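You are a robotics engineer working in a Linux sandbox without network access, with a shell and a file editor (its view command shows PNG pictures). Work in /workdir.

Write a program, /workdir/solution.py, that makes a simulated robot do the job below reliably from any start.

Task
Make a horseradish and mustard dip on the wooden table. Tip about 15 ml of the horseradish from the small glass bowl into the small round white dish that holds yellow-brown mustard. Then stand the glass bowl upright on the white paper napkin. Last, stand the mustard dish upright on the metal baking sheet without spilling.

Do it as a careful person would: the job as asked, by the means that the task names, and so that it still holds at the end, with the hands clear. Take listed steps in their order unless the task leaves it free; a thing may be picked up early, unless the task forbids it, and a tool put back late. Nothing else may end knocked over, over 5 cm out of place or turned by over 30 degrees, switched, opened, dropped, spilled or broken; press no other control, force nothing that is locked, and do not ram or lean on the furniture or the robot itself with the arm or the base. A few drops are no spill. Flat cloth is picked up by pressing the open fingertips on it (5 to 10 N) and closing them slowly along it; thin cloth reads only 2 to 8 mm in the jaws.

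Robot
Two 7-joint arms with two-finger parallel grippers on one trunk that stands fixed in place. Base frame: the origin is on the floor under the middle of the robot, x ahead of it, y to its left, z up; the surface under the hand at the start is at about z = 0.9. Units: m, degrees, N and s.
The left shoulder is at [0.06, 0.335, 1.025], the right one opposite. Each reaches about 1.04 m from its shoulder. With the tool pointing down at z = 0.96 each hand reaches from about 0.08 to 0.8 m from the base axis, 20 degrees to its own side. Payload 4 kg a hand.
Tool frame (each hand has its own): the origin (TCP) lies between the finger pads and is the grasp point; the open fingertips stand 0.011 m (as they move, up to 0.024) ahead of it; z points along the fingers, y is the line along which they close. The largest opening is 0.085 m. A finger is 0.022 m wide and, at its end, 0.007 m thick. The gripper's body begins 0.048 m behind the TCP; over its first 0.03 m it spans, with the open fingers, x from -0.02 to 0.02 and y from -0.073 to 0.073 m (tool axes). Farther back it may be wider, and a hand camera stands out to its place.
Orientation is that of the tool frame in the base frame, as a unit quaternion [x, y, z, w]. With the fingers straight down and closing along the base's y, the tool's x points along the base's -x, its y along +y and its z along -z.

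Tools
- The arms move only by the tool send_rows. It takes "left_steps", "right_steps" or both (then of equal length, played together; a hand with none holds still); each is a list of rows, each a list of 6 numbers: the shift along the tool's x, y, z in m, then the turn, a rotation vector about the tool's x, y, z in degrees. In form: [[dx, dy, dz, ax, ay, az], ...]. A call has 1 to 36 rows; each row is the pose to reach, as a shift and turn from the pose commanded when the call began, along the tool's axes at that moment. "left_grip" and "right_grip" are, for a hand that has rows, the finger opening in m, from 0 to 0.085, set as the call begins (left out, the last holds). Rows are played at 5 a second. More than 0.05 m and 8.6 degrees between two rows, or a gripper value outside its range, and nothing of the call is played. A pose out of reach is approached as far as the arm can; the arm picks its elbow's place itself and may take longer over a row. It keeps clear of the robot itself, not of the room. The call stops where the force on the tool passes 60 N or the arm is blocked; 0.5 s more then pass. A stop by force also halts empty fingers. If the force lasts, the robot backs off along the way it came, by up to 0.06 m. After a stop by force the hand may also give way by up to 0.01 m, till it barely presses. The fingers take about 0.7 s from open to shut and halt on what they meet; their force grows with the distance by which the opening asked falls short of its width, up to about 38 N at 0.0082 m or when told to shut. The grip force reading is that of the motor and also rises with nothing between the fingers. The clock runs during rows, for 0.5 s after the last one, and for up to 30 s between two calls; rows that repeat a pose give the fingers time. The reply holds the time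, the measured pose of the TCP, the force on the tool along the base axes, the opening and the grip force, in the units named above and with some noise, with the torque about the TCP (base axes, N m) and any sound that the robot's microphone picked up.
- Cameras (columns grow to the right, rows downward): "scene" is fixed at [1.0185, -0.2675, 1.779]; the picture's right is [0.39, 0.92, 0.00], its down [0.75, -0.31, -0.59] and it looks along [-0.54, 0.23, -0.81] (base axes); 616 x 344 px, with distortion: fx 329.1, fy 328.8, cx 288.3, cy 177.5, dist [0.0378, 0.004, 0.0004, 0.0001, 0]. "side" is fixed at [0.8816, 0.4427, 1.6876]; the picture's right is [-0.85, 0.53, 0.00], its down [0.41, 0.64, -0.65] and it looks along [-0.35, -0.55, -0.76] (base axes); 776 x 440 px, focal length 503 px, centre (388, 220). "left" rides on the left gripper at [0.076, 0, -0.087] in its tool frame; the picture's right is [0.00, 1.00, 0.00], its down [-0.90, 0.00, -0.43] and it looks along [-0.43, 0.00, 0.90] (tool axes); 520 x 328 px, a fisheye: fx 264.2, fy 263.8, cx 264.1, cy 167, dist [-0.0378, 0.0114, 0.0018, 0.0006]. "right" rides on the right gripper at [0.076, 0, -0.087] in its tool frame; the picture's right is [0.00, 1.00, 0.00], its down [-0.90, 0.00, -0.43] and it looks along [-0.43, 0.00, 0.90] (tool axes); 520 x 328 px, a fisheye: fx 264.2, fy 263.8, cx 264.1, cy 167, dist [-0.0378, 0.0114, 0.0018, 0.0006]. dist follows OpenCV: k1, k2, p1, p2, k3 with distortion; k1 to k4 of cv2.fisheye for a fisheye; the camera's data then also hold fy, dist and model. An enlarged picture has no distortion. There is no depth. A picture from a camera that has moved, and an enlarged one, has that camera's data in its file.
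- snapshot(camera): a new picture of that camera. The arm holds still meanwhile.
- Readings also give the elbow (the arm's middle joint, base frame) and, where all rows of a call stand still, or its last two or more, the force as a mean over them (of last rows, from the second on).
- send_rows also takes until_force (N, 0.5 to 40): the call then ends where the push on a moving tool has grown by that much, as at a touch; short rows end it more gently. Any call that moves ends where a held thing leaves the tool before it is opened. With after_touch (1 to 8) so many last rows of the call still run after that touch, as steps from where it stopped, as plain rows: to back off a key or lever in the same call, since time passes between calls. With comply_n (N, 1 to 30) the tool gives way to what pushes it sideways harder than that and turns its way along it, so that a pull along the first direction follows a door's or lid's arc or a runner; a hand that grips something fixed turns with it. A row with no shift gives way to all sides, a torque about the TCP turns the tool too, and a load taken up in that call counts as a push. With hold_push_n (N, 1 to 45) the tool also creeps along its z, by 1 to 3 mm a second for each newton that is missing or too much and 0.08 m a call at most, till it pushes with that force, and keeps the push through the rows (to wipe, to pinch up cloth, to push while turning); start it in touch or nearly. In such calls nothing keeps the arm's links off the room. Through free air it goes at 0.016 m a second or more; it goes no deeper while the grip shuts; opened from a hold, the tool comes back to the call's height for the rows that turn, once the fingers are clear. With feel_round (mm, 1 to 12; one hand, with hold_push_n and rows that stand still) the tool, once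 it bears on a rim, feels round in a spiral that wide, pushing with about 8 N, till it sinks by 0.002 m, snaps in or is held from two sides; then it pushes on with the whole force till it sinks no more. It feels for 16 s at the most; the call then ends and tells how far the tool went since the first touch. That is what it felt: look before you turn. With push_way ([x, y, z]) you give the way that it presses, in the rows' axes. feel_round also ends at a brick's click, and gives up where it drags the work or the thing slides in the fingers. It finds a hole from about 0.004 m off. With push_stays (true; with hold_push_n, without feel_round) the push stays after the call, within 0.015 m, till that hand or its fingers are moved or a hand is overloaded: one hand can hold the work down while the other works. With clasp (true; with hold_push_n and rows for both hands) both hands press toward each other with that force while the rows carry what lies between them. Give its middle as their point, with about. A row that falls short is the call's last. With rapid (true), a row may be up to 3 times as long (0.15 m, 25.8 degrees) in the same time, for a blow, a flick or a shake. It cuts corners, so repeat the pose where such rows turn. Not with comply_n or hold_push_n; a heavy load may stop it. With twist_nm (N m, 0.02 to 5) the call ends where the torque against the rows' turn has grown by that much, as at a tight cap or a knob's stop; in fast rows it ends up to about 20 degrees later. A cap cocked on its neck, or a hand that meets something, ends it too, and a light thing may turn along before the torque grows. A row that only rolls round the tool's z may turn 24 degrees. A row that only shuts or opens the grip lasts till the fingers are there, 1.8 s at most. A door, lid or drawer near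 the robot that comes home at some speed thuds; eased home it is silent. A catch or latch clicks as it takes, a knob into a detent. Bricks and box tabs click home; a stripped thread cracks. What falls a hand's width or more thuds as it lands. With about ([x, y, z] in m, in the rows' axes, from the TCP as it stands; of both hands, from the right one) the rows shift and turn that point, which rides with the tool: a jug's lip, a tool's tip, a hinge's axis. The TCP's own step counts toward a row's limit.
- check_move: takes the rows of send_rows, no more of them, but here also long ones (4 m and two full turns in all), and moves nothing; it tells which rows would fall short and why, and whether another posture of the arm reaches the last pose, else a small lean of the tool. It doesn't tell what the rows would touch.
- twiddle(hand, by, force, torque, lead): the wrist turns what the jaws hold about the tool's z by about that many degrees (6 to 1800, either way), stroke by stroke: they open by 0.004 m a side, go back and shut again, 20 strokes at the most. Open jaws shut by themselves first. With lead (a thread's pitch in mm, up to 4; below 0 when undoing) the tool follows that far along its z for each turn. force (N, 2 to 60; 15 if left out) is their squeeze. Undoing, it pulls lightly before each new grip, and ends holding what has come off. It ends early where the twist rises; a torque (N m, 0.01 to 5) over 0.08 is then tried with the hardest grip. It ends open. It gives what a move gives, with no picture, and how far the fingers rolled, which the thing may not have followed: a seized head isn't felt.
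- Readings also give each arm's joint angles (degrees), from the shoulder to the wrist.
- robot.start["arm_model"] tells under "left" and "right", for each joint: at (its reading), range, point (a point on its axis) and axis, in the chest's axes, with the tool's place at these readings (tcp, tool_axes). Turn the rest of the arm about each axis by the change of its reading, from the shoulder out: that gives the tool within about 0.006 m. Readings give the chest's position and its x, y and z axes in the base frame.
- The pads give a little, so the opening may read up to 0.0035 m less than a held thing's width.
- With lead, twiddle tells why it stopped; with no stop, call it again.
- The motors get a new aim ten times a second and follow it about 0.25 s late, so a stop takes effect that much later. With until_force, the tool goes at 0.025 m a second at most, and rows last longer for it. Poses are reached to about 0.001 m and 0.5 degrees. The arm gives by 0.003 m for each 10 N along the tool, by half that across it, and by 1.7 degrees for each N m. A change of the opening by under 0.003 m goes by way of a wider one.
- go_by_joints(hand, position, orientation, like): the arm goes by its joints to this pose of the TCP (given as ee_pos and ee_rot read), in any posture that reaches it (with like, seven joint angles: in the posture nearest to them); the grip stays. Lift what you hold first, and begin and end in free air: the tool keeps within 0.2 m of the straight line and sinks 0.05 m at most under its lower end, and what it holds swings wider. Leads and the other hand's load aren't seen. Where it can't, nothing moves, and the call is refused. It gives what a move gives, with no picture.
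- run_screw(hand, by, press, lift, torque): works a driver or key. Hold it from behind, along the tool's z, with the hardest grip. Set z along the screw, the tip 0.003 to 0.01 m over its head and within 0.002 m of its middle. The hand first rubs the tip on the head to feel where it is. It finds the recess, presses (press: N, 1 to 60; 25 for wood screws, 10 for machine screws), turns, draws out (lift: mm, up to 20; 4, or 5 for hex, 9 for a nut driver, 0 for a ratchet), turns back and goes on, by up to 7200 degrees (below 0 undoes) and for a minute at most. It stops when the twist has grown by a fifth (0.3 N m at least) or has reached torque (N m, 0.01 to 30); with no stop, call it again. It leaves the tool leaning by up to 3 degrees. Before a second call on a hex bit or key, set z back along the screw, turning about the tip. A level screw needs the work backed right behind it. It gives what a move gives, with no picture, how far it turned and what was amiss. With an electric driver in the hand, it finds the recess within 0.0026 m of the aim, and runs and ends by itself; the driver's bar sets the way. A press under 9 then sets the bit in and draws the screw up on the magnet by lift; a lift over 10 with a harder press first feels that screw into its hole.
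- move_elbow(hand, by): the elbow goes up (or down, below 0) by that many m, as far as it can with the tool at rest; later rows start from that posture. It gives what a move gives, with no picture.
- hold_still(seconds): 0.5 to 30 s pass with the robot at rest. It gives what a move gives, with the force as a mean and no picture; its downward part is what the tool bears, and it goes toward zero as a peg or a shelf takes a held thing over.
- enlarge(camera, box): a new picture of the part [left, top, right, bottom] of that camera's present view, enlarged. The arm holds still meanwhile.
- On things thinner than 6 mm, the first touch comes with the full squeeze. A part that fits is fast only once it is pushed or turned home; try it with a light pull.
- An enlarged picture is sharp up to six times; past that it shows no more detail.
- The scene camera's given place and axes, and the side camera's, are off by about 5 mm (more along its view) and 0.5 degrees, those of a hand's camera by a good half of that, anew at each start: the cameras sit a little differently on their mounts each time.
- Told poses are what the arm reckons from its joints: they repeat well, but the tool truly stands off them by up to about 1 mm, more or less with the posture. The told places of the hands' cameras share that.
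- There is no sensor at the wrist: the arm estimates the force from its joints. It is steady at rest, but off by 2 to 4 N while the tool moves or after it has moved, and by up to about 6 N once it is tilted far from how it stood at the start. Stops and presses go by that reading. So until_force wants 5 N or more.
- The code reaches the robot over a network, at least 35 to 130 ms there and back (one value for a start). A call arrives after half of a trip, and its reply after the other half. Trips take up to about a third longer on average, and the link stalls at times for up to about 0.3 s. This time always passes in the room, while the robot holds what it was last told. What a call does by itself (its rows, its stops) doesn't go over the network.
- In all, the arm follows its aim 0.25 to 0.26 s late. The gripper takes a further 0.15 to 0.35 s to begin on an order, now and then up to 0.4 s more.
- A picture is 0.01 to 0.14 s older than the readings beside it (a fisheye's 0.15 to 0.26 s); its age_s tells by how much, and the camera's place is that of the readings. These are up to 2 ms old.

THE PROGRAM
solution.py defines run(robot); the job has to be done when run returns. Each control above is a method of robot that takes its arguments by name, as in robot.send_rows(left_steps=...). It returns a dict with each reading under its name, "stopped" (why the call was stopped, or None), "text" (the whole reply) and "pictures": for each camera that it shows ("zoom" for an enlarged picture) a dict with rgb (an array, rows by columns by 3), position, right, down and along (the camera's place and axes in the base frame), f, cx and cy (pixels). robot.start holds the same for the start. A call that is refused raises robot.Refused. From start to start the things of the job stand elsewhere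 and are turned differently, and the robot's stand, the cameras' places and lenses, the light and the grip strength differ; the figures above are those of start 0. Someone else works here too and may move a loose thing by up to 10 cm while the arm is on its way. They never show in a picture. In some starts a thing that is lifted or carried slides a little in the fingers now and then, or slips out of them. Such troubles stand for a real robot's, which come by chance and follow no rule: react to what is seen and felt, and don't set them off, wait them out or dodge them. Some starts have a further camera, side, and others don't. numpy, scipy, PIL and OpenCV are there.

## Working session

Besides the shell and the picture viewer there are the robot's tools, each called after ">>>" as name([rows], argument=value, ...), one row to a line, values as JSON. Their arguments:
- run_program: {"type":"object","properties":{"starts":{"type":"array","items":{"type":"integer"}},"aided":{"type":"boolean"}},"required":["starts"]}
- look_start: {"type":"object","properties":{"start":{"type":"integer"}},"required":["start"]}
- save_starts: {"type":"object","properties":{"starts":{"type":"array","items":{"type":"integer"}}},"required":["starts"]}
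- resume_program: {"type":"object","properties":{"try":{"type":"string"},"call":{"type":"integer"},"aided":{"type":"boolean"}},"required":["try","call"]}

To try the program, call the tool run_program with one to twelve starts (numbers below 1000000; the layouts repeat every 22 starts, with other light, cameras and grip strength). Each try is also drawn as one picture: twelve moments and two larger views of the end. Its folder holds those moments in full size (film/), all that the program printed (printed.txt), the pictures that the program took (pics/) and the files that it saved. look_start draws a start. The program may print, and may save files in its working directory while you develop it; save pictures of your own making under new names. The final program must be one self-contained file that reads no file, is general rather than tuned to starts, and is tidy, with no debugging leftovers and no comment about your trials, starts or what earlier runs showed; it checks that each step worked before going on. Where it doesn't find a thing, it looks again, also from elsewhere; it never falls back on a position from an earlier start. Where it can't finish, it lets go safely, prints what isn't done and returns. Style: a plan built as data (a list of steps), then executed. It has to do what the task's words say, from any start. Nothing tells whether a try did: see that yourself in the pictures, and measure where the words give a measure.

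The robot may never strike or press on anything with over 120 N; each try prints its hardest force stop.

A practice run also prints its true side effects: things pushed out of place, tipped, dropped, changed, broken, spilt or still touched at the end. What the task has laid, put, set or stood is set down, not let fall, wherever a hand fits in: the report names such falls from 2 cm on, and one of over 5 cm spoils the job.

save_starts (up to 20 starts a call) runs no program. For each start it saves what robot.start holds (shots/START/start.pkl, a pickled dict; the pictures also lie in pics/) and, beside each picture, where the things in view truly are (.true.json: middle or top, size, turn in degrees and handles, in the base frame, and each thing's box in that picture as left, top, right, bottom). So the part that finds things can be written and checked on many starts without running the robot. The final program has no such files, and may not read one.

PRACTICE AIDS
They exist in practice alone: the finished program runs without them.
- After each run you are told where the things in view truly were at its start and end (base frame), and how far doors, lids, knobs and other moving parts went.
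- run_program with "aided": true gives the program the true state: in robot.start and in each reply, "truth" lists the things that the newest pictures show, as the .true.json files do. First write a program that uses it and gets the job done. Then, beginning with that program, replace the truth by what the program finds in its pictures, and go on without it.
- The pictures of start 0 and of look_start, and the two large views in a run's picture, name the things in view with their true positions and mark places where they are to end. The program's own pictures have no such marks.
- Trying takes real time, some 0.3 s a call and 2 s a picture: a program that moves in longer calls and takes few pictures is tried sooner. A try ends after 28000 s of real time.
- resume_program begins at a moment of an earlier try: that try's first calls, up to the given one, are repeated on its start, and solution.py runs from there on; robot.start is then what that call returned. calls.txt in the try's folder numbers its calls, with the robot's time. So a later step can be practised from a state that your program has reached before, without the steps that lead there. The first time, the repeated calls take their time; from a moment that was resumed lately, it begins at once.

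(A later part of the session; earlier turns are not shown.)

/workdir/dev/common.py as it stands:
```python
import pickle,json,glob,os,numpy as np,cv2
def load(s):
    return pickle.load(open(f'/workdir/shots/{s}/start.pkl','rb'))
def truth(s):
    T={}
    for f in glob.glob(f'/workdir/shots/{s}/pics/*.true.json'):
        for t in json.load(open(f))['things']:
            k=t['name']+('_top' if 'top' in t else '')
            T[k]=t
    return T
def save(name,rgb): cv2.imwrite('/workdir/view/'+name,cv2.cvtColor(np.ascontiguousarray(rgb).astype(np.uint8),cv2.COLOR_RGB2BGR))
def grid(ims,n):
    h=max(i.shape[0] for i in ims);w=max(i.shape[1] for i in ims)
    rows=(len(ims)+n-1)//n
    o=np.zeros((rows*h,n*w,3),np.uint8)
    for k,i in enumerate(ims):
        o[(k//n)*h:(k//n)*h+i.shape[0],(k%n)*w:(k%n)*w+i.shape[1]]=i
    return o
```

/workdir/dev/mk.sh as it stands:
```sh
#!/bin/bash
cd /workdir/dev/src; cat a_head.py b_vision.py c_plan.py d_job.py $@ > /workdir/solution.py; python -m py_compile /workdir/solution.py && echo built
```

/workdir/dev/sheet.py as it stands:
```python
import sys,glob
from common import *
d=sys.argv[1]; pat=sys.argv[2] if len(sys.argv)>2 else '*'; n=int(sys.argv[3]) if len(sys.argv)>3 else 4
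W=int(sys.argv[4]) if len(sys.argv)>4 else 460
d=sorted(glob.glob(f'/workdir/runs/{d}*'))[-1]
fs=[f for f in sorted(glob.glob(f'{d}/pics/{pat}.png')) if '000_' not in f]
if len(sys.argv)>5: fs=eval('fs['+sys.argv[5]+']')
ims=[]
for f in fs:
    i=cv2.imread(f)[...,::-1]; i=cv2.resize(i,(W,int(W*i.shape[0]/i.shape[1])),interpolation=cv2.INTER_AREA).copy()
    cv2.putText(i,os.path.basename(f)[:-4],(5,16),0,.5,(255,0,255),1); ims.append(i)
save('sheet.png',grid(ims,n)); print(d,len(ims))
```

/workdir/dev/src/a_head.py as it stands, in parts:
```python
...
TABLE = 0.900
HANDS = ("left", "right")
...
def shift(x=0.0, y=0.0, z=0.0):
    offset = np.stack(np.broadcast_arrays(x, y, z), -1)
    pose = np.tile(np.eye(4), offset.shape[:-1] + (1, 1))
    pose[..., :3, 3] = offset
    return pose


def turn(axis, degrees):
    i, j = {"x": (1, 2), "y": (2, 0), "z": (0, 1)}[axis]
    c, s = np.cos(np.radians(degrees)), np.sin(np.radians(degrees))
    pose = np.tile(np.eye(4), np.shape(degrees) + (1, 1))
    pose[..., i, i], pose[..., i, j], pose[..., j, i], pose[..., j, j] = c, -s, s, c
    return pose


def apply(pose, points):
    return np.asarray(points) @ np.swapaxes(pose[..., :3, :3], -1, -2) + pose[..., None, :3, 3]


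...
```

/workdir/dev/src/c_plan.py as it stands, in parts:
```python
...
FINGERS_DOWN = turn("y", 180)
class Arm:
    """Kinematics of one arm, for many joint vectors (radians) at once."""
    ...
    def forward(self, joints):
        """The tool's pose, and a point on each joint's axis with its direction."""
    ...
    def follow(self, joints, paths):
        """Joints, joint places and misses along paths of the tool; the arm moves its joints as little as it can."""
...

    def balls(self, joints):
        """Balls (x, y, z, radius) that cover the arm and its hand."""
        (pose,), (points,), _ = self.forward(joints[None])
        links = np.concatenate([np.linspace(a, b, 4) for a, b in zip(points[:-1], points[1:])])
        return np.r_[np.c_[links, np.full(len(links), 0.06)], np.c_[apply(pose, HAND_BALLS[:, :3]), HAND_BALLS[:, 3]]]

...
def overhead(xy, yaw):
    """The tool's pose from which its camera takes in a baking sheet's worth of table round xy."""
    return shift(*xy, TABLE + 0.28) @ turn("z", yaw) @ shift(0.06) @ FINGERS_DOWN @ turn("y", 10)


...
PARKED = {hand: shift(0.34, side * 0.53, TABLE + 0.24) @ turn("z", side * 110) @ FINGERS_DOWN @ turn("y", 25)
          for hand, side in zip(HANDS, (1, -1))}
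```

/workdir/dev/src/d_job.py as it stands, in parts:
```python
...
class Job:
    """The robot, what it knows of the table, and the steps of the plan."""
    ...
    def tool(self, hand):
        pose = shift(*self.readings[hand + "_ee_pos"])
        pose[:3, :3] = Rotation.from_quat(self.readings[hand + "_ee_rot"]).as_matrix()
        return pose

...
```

```bash
cd /workdir/dev/src; python - <<'E'
s=open('c_plan.py').read()
s=s.replace('''    def balls(self, joints):''','''    def postures(self, poses):
        """For each pose, joints that reach it: the elbow up or swung aside, the shoulder and wrist bent either way."""
        (upright,), (points,), (axes,) = self.forward(np.zeros((1, 7)))
        upper, fore, hand = np.diff([*points[[1, 3, 5], 2], upright[2, 3]])
        x, y, z = (apply(poses, [[0, 0, -hand]])[:, 0] - points[1]).T
        reach = np.clip(np.sqrt(x * x + y * y + z * z), 0.2, upper + fore - 0.001)
        bend = np.arccos((reach ** 2 - upper ** 2 - fore ** 2) / (2 * upper * fore))
        aim = turn("z", np.degrees(np.arctan2(y, x))) @ turn("y", np.degrees(np.arctan2(np.hypot(x, y), z)))
        found = []
        for swivel in (-35, -12, 12, 35):
            arm = aim @ turn("z", swivel) @ turn("y", -np.degrees(np.arcsin(fore * np.sin(bend) / reach)))
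            wrist = np.swapaxes(arm @ turn("y", np.degrees(bend)), 1, 2)[:, :3, :3] @ poses[:, :3, :3] @ upright[:3, :3].T
            shoulder, wrist = (Rotation.from_matrix(part[:, :3, :3]).as_euler("ZYZ") for part in (arm, wrist))
            for flips in itertools.product((0, 1), repeat=2):
                a, b = (angles * [1, -1, 1] + [np.pi, 0, np.pi] if flip else angles for angles, flip in zip((shoulder, wrist), flips))
                found.append(np.c_[a, bend, b] * axes.sum(1).round())
        joints = self.follow(np.concatenate(found), np.tile(poses, (len(found), 1, 1))[:, None])[0]
        return np.swapaxes((joints.reshape(len(found), -1, 7) + np.pi) % (2 * np.pi) - np.pi, 0, 1)

    def balls(self, joints):''')
open('c_plan.py','w').write(s)
E
cd ..; cat > t4.py <<'E'
from common import *
exec(''.join(open(f'src/{n}.py').read() for n in ('a_head','b_vision','c_plan')))
np.set_printoptions(linewidth=200,suppress=True,precision=1)
st=load(0)
for h in HANDS:
    arm=Arm(st,h); P=np.array([arm.tool,overhead(np.array([.5,0]),90)]); Q=arm.postures(P)
    for p,q in zip(P,Q):
        f,pts,_=arm.forward(q); print(np.c_[np.degrees(q),1000*np.abs(f-p).max((1,2)),pts[:,3]*100])
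E
python t4.py
cat > src/x_gbj.py <<'E'

def run(robot):
    np.set_printoptions(linewidth=200,suppress=True,precision=1)
    job=Job(robot)
    rng=np.random.default_rng(1)
    def go(h,pose,q):
        q0=job.joints(h); arm=job.arms[h]; t0=job.readings['time_s']
        f,pts,_=arm.forward(np.linspace(q0,q,21)); p=f[:,:3,3]; d=p[-1]-p[0]; tt=np.clip((p-p[0])@d/(d@d+1e-9),0,1)
        dev=np.linalg.norm(p-p[0]-tt[:,None]*d,axis=1).max(); sink=min(p[0,2],p[-1,2])-p[:,2].min()
        print(h,'from',np.degrees(q0),'to',np.degrees(q),'dev %.2f sink %.2f'%(dev,sink))
        try:
            job.readings=robot.go_by_joints(hand=h,position=pose[:3,3].tolist(),orientation=Rotation.from_matrix(pose[:3,:3]).as_quat().tolist(),like=np.degrees(q).tolist())
            print('   got',np.array(job.readings[h+'_joint angles'])-np.degrees(q),'dt %.1f'%(job.readings['time_s']-t0),job.readings['stopped'],'err',1000*(job.tool(h)-pose)[:3,3]); print('   ',job.readings['text'][:160].replace('\n',' | '))
        except robot.Refused as e: print('   refused',e)
    for h in HANDS:
        Q=job.arms[h].postures(PARKED[h][None])[0]; go(h,PARKED[h],Q[np.abs(Q-job.joints(h)).sum(1).argmin()])
    h='left'
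    for i in range(16):
        pose=shift(rng.uniform(.35,.65),rng.uniform(-.1,.4),TABLE+.27)@turn('z',rng.uniform(0,360))@FINGERS_DOWN@turn('y',rng.choice([0,40]))
        Q=job.arms[h].postures(pose[None])[0]; L=job.arms[h].limits
        Q=Q[((Q>L[:,0]+.1)&(Q<L[:,1]-.1)).all(1)]
        if len(Q): go(h,pose,Q[rng.integers(len(Q))])
    r=robot.check_move(left_steps=[[0,0,-.05,0,0,0],[0,0,-.05,0,0,170],[0,0,-.05,0,0,340],[0.9,0,0,0,0,0]]); print({k:v for k,v in r.items() if k!='truth'})
    r=robot.check_move(left_steps=[[0,0,-.02,0,0,0],[0,0,-.02,0,0,5]]); print({k:v for k,v in r.items() if k!='truth'})
E
./mk.sh x_gbj.py
```

```text
[[ -13.6   27.   -69.    70.3   25.4   98.5  130.8    0.    23.8   38.3  140.3]
 [ -13.6   26.9  -69.1   70.4 -154.6  -98.4  -49.3    0.    23.8   38.3  140.3]
 [ 160.6  -24.9  109.2   73.4   23.7   97.3  133.5    0.    22.6   37.4  140.9]
 [ 160.6  -24.8  109.2   73.5 -156.4  -97.3  -46.5    0.    22.6   37.4  140.9]
 [   5.2   17.1  -30.6   71.     8.7   94.1  145.9    0.    18.1   32.5  142.8]
 [   5.3   17.1  -30.6   71.1 -171.3  -94.1  -34.2    0.    18.    32.5  142.8]
 [-178.   -15.6  150.1   72.7    7.8   93.6  149.5    0.    17.    30.9  143.1]
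 [-178.   -15.6  150.    72.8 -172.2  -93.6  -30.6    0.    16.9   30.9  143.1]
 [  48.    15.3   31.    72.6   -7.8   94.1  161.5    0.    14.1   24.9  143. ]
 [  48.1   15.3   31.    72.7  172.2  -94.1  -18.6    0.    14.1   24.9  143. ]
 [-135.2  -16.6 -148.2   71.1   -8.6   94.6  165.1    0.    13.5   23.1  142.7]
 [-135.1  -16.6 -148.3   71.1  171.4  -94.6  -15.     0.    13.5   23.1  142.7]
 [  70.4   23.1   71.1   73.4  -21.9   98.1  175.8    0.    12.6   17.3  141. ]
 [  70.5   23.1   71.1   73.4  158.   -98.1   -4.2    0.    12.6   17.2  140.9]
 [-115.2  -25.3 -110.4   70.4  -23.9   99.4  178.8    0.    12.6   15.7  140.3]
 [-115.2  -25.3 -110.4   70.4  156.1  -99.4   -1.3    0.    12.6   15.7  140.3]]
[[   5.    33.1  -51.7   47.    19.4  102.    45.6    0.    28.5   31.8  138. ]
 [   5.1   33.   -51.8   47.1 -160.6 -102.  -134.5    0.    28.5   31.8  138. ]
 [-179.1  -31.7  127.6   49.6   18.2  101.3   47.8    0.    27.6   31.1  138.6]
 [-179.1  -31.6  127.6   49.7 -161.9 -101.2 -132.3    0.    27.6   31.1  138.6]
 [  17.2   27.7  -19.1   47.7    0.5  100.3   56.3    0.    24.7   27.8  139.8]
 [  17.2   27.6  -19.2   47.8 -179.5 -100.3 -123.8    0.    24.6   27.8  139.9]
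 [-165.7  -26.9  161.    48.9   -0.1  100.3   59.     0.    23.8   26.6  140.1]
 [-165.7  -26.9  161.    49.   179.9 -100.2 -121.     0.    23.8   26.6  140.1]
 [  35.3   26.6   19.3   48.8  -18.4  102.1   67.4    0.    21.8   22.5  140. ]
 [  35.4   26.6   19.3   48.8  161.6 -102.1 -112.7    0.    21.8   22.5  140. ]
 [-147.5  -27.1 -160.5   47.9  -18.9  102.9   70.     0.    21.4   21.1  139.8]
 [-147.4  -27.1 -160.5   47.9  161.1 -102.9 -110.1    0.    21.4   21.1  139.8]
 [  49.4   30.4   52.5   49.6  -35.4  107.    77.1    0.    20.7   17.   138.5]
 [  49.5   30.4   52.5   49.6  144.6 -107.  -103.     0.    20.7   17.   138.5]
 [-134.6  -31.7 -127.9   47.2  -36.6  108.3   79.1    0.    20.7   15.8  138. ]
 [-134.5  -31.7 -127.9   47.1  143.4 -108.3 -101.     0.    20.7   15.8  138. ]]
[[  80.2   19.3   88.2   82.8  -19.5   96.1 -174.3    0.     9.6  -18.9  142. ]
 [  80.2   19.4   88.1   82.8  160.4  -96.1    5.6    0.     9.6  -18.8  142. ]
 [-108.1  -21.8  -95.8   79.6  -22.    97.4 -171.2    0.     9.9  -17.2  141.3]
 [-108.   -21.9  -95.8   79.6  157.9  -97.4    8.8    0.     9.9  -17.1  141.3]
 [  59.3    8.4   49.4   82.4   -6.4   92.1  169.5    0.    10.   -27.7  144.1]
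 [  59.4    8.4   49.3   82.4  173.6  -92.1  -10.6    0.    10.   -27.7  144.1]
 [-124.9  -11.  -129.6   80.    -8.6   92.8  174.4    0.     9.6  -25.1  143.7]
 [-124.9  -11.1 -129.7   80.   171.4  -92.8   -5.7    0.     9.6  -25.1  143.7]
 [ -20.3   11.7  -48.8   79.9    8.7   92.2  152.4    0.    13.3  -36.5  143.8]
 [ -20.2   11.6  -48.8   80.  -171.3  -92.2  -27.7    0.    13.3  -36.5  143.8]
 [ 155.2   -8.7  132.1   82.4    6.4   91.6  157.4    0.    12.   -34.   144.2]
 [ 155.3   -8.7  132.1   82.5 -173.6  -91.6  -22.7    0.    12.   -34.   144.2]
 [ -35.5   24.   -83.3   79.6   24.    96.7  135.8    0.    18.8  -43.5  141.2]
 [ -35.5   24.   -83.3   79.6 -156.   -96.6  -44.2    0.    18.8  -43.5  141.2]
 [ 136.5  -22.    92.3   82.8   22.1   95.7  138.3    0.    17.9  -42.6  141.7]
 [ 136.5  -22.    92.3   82.8 -158.   -95.7  -41.7    0.    17.8  -42.5  141.8]]
[[  27.8   66.7   29.5  -16.9  -44.1  152.7 -140.7  381.5   40.6  -15.5  118.9]
 [  27.9   66.7   29.4  -16.9  135.8 -152.7   39.3  382.    40.5  -15.4  118.9]
 [-154.2  -64.8 -151.8  -16.9  -44.2  150.7 -138.1  346.6   39.7  -14.8  120.1]
 [-154.2  -64.8 -151.8  -16.9  135.6 -150.7   41.9  346.9   39.6  -14.8  120.1]
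 [  32.5   69.7   12.   -16.9  -11.8  152.4 -130.2  335.9   39.6  -12.3  117. ]
 [  32.5   69.7   11.8  -16.9  168.3 -152.4   49.6  336.4   39.6  -12.2  117. ]
 [-148.7  -68.5 -172.   -16.9   -7.3  152.4 -128.3  329.1   38.5  -11.1  117.8]
 [-148.6  -68.5 -172.2  -16.9  172.8 -152.4   51.5  330.    38.5  -11.   117.8]
 [  64.4   68.9   -5.4  -16.9   39.2  152.4 -119.6  349.8   23.4    2.1  117.7]
 [  64.6   68.9   -5.4  -16.9 -140.7 -152.5   60.3  351.8   23.3    2.2  117.7]
 [-116.3  -69.2  172.9  -16.9   40.4  152.5 -118.4  352.3   21.8    3.1  117.5]
 [-116.1  -69.3  172.7  -16.9 -139.6 -152.6   61.6  352.7   21.7    3.1  117.4]
 [  64.8   65.3  -25.9  -16.9   60.2  146.9 -112.4  257.9   22.7    1.2  120.4]
 [  64.9   65.3  -26.   -16.9 -119.8 -146.9   67.7  259.6   22.7    1.3  120.3]
 [-117.3  -66.3  153.4  -16.9   58.7  147.6 -110.   264.8   22.1    2.   119.6]
 [-117.2  -66.4  153.3  -16.9 -121.2 -147.6   70.   265.8   22.     2.   119.6]]
built
```

>>> run_program(starts=[22], aided=true)

```text
start 22: the program ran to its end; ended at 80 s after 11 calls; force stops 0; side effects: none; picture: runs/013_start22/film.png
truly, at the start (base frame, m): small glass bowl middle [0.554, -0.06, 0.923], turned 130.0 degrees; mustard dish middle [0.398, -0.035, 0.915], turned 109.0 degrees; paper napkin middle [0.658, 0.218, 0.901], its own corners [[0.569, 0.25, 0.9], [0.65, 0.124, 0.9], [0.65, 0.124, 0.901], [0.569, 0.25, 0.901]], 54% lying open; baking sheet top [0.555, -0.287, 0.904], turned 1.0 degrees; baking sheet middle [0.555, -0.287, 0.909], turned 1.0 degrees; teaspoon middle [0.562, -0.322, 0.911], turned -89.0 degrees; spoon middle [0.667, -0.238, 0.952], turned -88.0 degrees
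truly, at the end (base frame, m): small glass bowl middle [0.554, -0.06, 0.923], turned 130.0 degrees; mustard dish middle [0.398, -0.035, 0.915], turned 109.0 degrees; paper napkin middle [0.658, 0.218, 0.901], its own corners [[0.569, 0.25, 0.9], [0.65, 0.124, 0.9], [0.65, 0.124, 0.901], [0.569, 0.25, 0.901]], 54% lying open; baking sheet top [0.556, -0.287, 0.904], turned 1.0 degrees; teaspoon middle [0.562, -0.322, 0.911], turned -89.0 degrees; baking sheet middle [0.556, -0.287, 0.909], turned 1.0 degrees; rectangular dish middle [0.723, 0.502, 0.934], turned -90.0 degrees
0.706, 0.708, 0.002, 0.001] | left_ft_force: [-0.2, -0.3, -0.3] | left_torque: [0.01, -0.08, 0.06] | 
left from [  29.3   22.6  -19.9   56.6    7.9  101.8 -136.3] to [  28.5   24.7   64.6   63.5  157.1 -104.2   41.8] dev 0.49 sink 0.00
   got [-0.5 -0.7 -1.8  0.3  0.9  0.7 -0.8] dt 12.3 None err [ 0.3  0.  -0.1]
    time_s: 35.5 | left_ee_pos: [0.4959, 0.3904, 1.1699] | left_ee_rot: [0.119, 0.993, 0.001, 0.003] | left_ft_force: [1.1, -2.7, -0.5] | left_torque: [0.42, 0.05, 0.17] | le
left from [  28.    24.    62.8   63.8  158.  -103.5   41. ] to [ 37.7  35.5  15.6  34.   -9.6 111.2  93.7] dev 0.52 sink 0.00
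   got [-0.3 -0.2 -1.1  0.2  0.6 -0.2 -0.1] dt 12.6 None err [0.3 0.5 0. ]
    time_s: 48.1 | left_ee_pos: [0.5127, 0.0389, 1.17] | left_ee_rot: [-0.482, 0.876, -0.001, 0.0] | left_ft_force: [0.4, -1.3, -1.0] | left_torque: [0.36, -0.02, 0.08] | lef
left from [ 37.4  35.3  14.5  34.2  -9.  111.   93.6] to [ 47.8  30.5  52.9  50.8 -25.1 108.  150.2] dev 0.01 sink 0.01
   got [-2.2 -1.  -5.8 -0.4  3.  -0.7 -2.1] dt 3.6 None err [ 0.4 -0.4  0. ]
    time_s: 51.7 | left_ee_pos: [0.509, 0.1293, 1.17] | left_ee_rot: [-0.196, 0.981, 0.001, 0.0] | left_ft_force: [0.2, -1.0, -1.3] | left_torque: [0.07, -0.09, 0.06] | left_
left from [ 45.6  29.5  47.1  50.4 -22.1 107.3 148.1] to [ 116.3   20.3  104.8   97.1 -160.3  -79.8   99.9] dev 0.38 sink 0.00
   got [ 2.2 -2.9 -1.5  0.   3.2 -1.2 -3.7] dt 12.9 None err [ 0.  -0.2  0.3]
    time_s: 64.6 | left_ee_pos: [0.3944, 0.3096, 1.1703] | left_ee_rot: [0.789, 0.51, 0.288, -0.186] | left_ft_force: [-1.4, -0.9, 0.8] | left_torque: [0.15, -0.16, 0.21] | l
left from [ 118.5   17.4  103.3   97.1 -157.1  -81.    96.2] to [-53.   22.5 -88.   77.   23.  101.2  81. ] dev 0.45 sink 0.03
   got [-0.4 -1.1  1.2  0.3 -1.1 -0.8  1. ] dt 14.8 None err [ 0.  -0.3  0. ]
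    time_s: 79.4 | left_ee_pos: [0.4075, 0.3009, 1.17] | left_ee_rot: [-0.567, 0.824, -0.002, 0.002] | left_ft_force: [-0.2, -2.3, -1.7] | left_torque: [0.47, -0.08, -0.03]
{'stopped': None, 'text': 'left hand would fall short: row 2, 3, 4 (row 2: joint 6, 7 at its end (1 is at the shoulder); short by 0.002 m and 61.0 degrees; no clear posture reaches the last pose from here)', 'left hand would fall short': 'row 2, 3, 4 (row 2: joint 6, 7 at its end (1 is at the shoulder); short by 0.002 m and 61.0 degrees; no clear posture reaches the last pose from here)', 'pictures': {}}
{'stopped': None, 'text': 'every row is in reach', 'every row is in reach': '', 'pictures': {}}
```

```bash
cd /workdir; cut -c1-330 runs/013_start22/printed.txt | grep -v time_s
```

```text
left from [ 38.2   9.4   1.2  78.5  -0.2  92.1 142.8] to [-24.   12.9  39.4  82.3 -26.8 104.5 131. ] dev 0.06 sink 0.01
   got [-0.1 -0.  -0.2 -0.  -0.  -0.  -0.1] dt 3.6 None err [ 0.1 -0.1  0.1]
right from [ 33.7  -0.5   5.4  78.    0.  102.4 151.7] to [-24.   12.9  39.4  82.3 -26.8 104.5 131. ] dev 0.05 sink 0.00
   got [-0.6  0.1 -0.8 -0.2  0.2  0.2 -0.3] dt 3.5 None err [-0.2 -0.2 -0. ]
left from [-24.1  12.9  39.2  82.3 -26.8 104.5 130.9] to [ 11.1  18.8 -26.8  63.    8.5 100.   96.6] dev 0.05 sink 0.01
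   got [ 0.5  0.1  0.5 -0.2  0.1  0.3  0. ] dt 3.6 None err [-0.1 -0.1  0. ]
left from [ 11.6  18.9 -26.3  62.8   8.6 100.3  96.6] to [  27.8   22.9  -22.4   56.6    8.7  101.9 -137. ] dev 0.00 sink 0.00
   got [ 1.5 -0.3  2.5  0.  -0.8 -0.1  0.7] dt 12.5 None err [ 0.5 -0.4  0.1]
left from [  29.3   22.6  -19.9   56.6    7.9  101.8 -136.3] to [  28.5   24.7   64.6   63.5  157.1 -104.2   41.8] dev 0.49 sink 0.00
   got [-0.5 -0.7 -1.8  0.3  0.9  0.7 -0.8] dt 12.3 None err [ 0.3  0.  -0.1]
left from [  28.    24.    62.8   63.8  158.  -103.5   41. ] to [ 37.7  35.5  15.6  34.   -9.6 111.2  93.7] dev 0.52 sink 0.00
   got [-0.3 -0.2 -1.1  0.2  0.6 -0.2 -0.1] dt 12.6 None err [0.3 0.5 0. ]
left from [ 37.4  35.3  14.5  34.2  -9.  111.   93.6] to [ 47.8  30.5  52.9  50.8 -25.1 108.  150.2] dev 0.01 sink 0.01
   got [-2.2 -1.  -5.8 -0.4  3.  -0.7 -2.1] dt 3.6 None err [ 0.4 -0.4  0. ]
left from [ 45.6  29.5  47.1  50.4 -22.1 107.3 148.1] to [ 116.3   20.3  104.8   97.1 -160.3  -79.8   99.9] dev 0.38 sink 0.00
   got [ 2.2 -2.9 -1.5  0.   3.2 -1.2 -3.7] dt 12.9 None err [ 0.  -0.2  0.3]
left from [ 118.5   17.4  103.3   97.1 -157.1  -81.    96.2] to [-53.   22.5 -88.   77.   23.  101.2  81. ] dev 0.45 sink 0.03
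   got [-0.4 -1.1  1.2  0.3 -1.1 -0.8  1. ] dt 14.8 None err [ 0.  -0.3  0. ]
{'stopped': None, 'text': 'left hand would fall short: row 2, 3, 4 (row 2: joint 6, 7 at its end (1 is at the shoulder); short by 0.002 m and 61.0 degrees; no clear posture reaches the last pose from here)', 'left hand would fall short': 'row 2, 3, 4 (row 2: joint 6, 7 at its end (1 is at the shoulder); short by 0.002 m and 61.0
{'stopped': None, 'text': 'every row is in reach', 'every row is in reach': '', 'pictures': {}}
```

View /workdir/runs/013_start22/film.png

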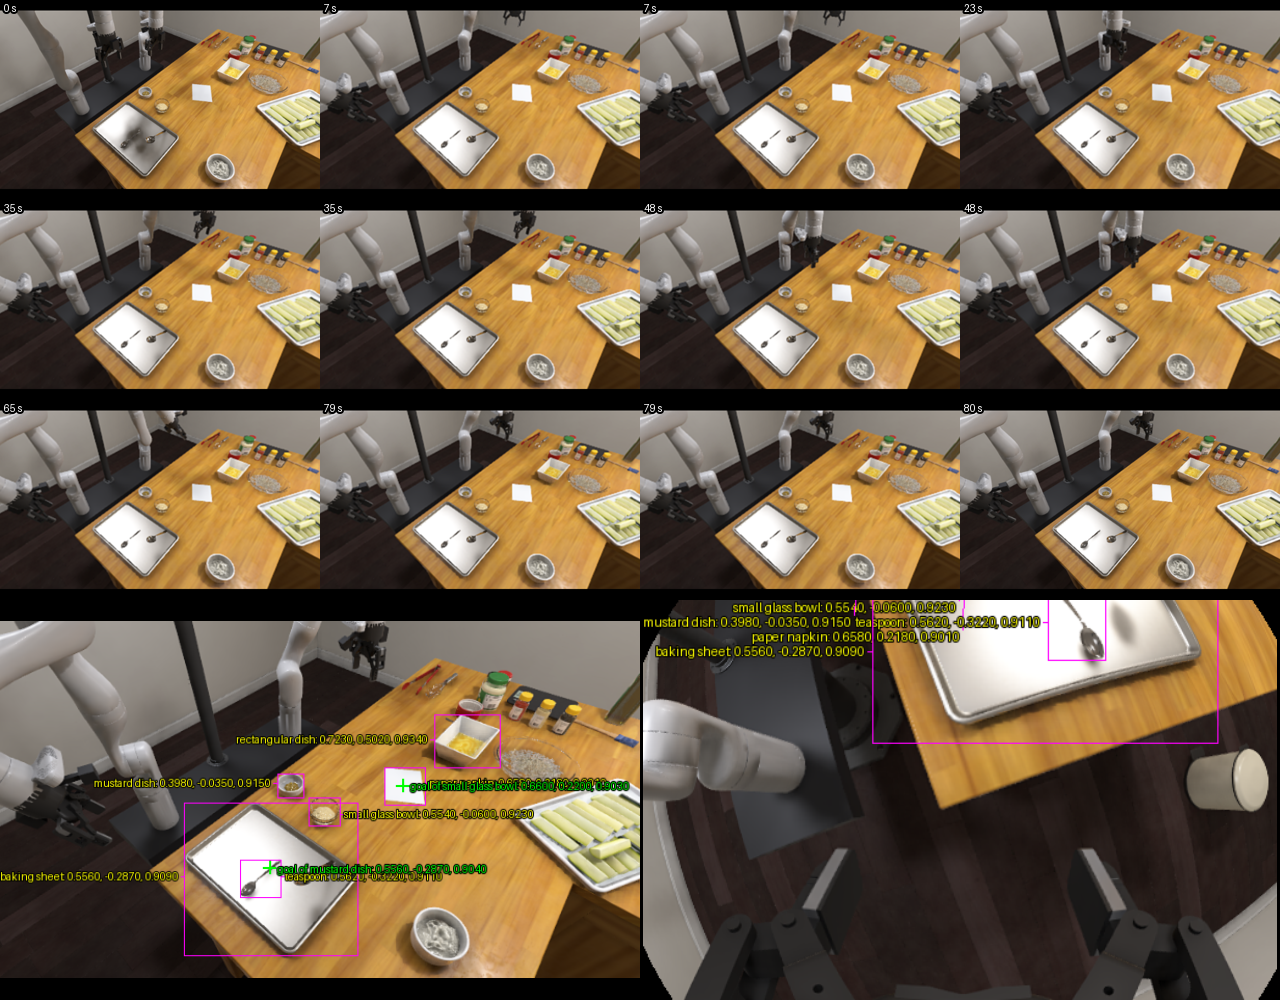

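```bash
cd /workdir/dev; python sheet.py 012 '*_right' 4 480 '5:29'
```

```text
/workdir/runs/012_start22 24
```

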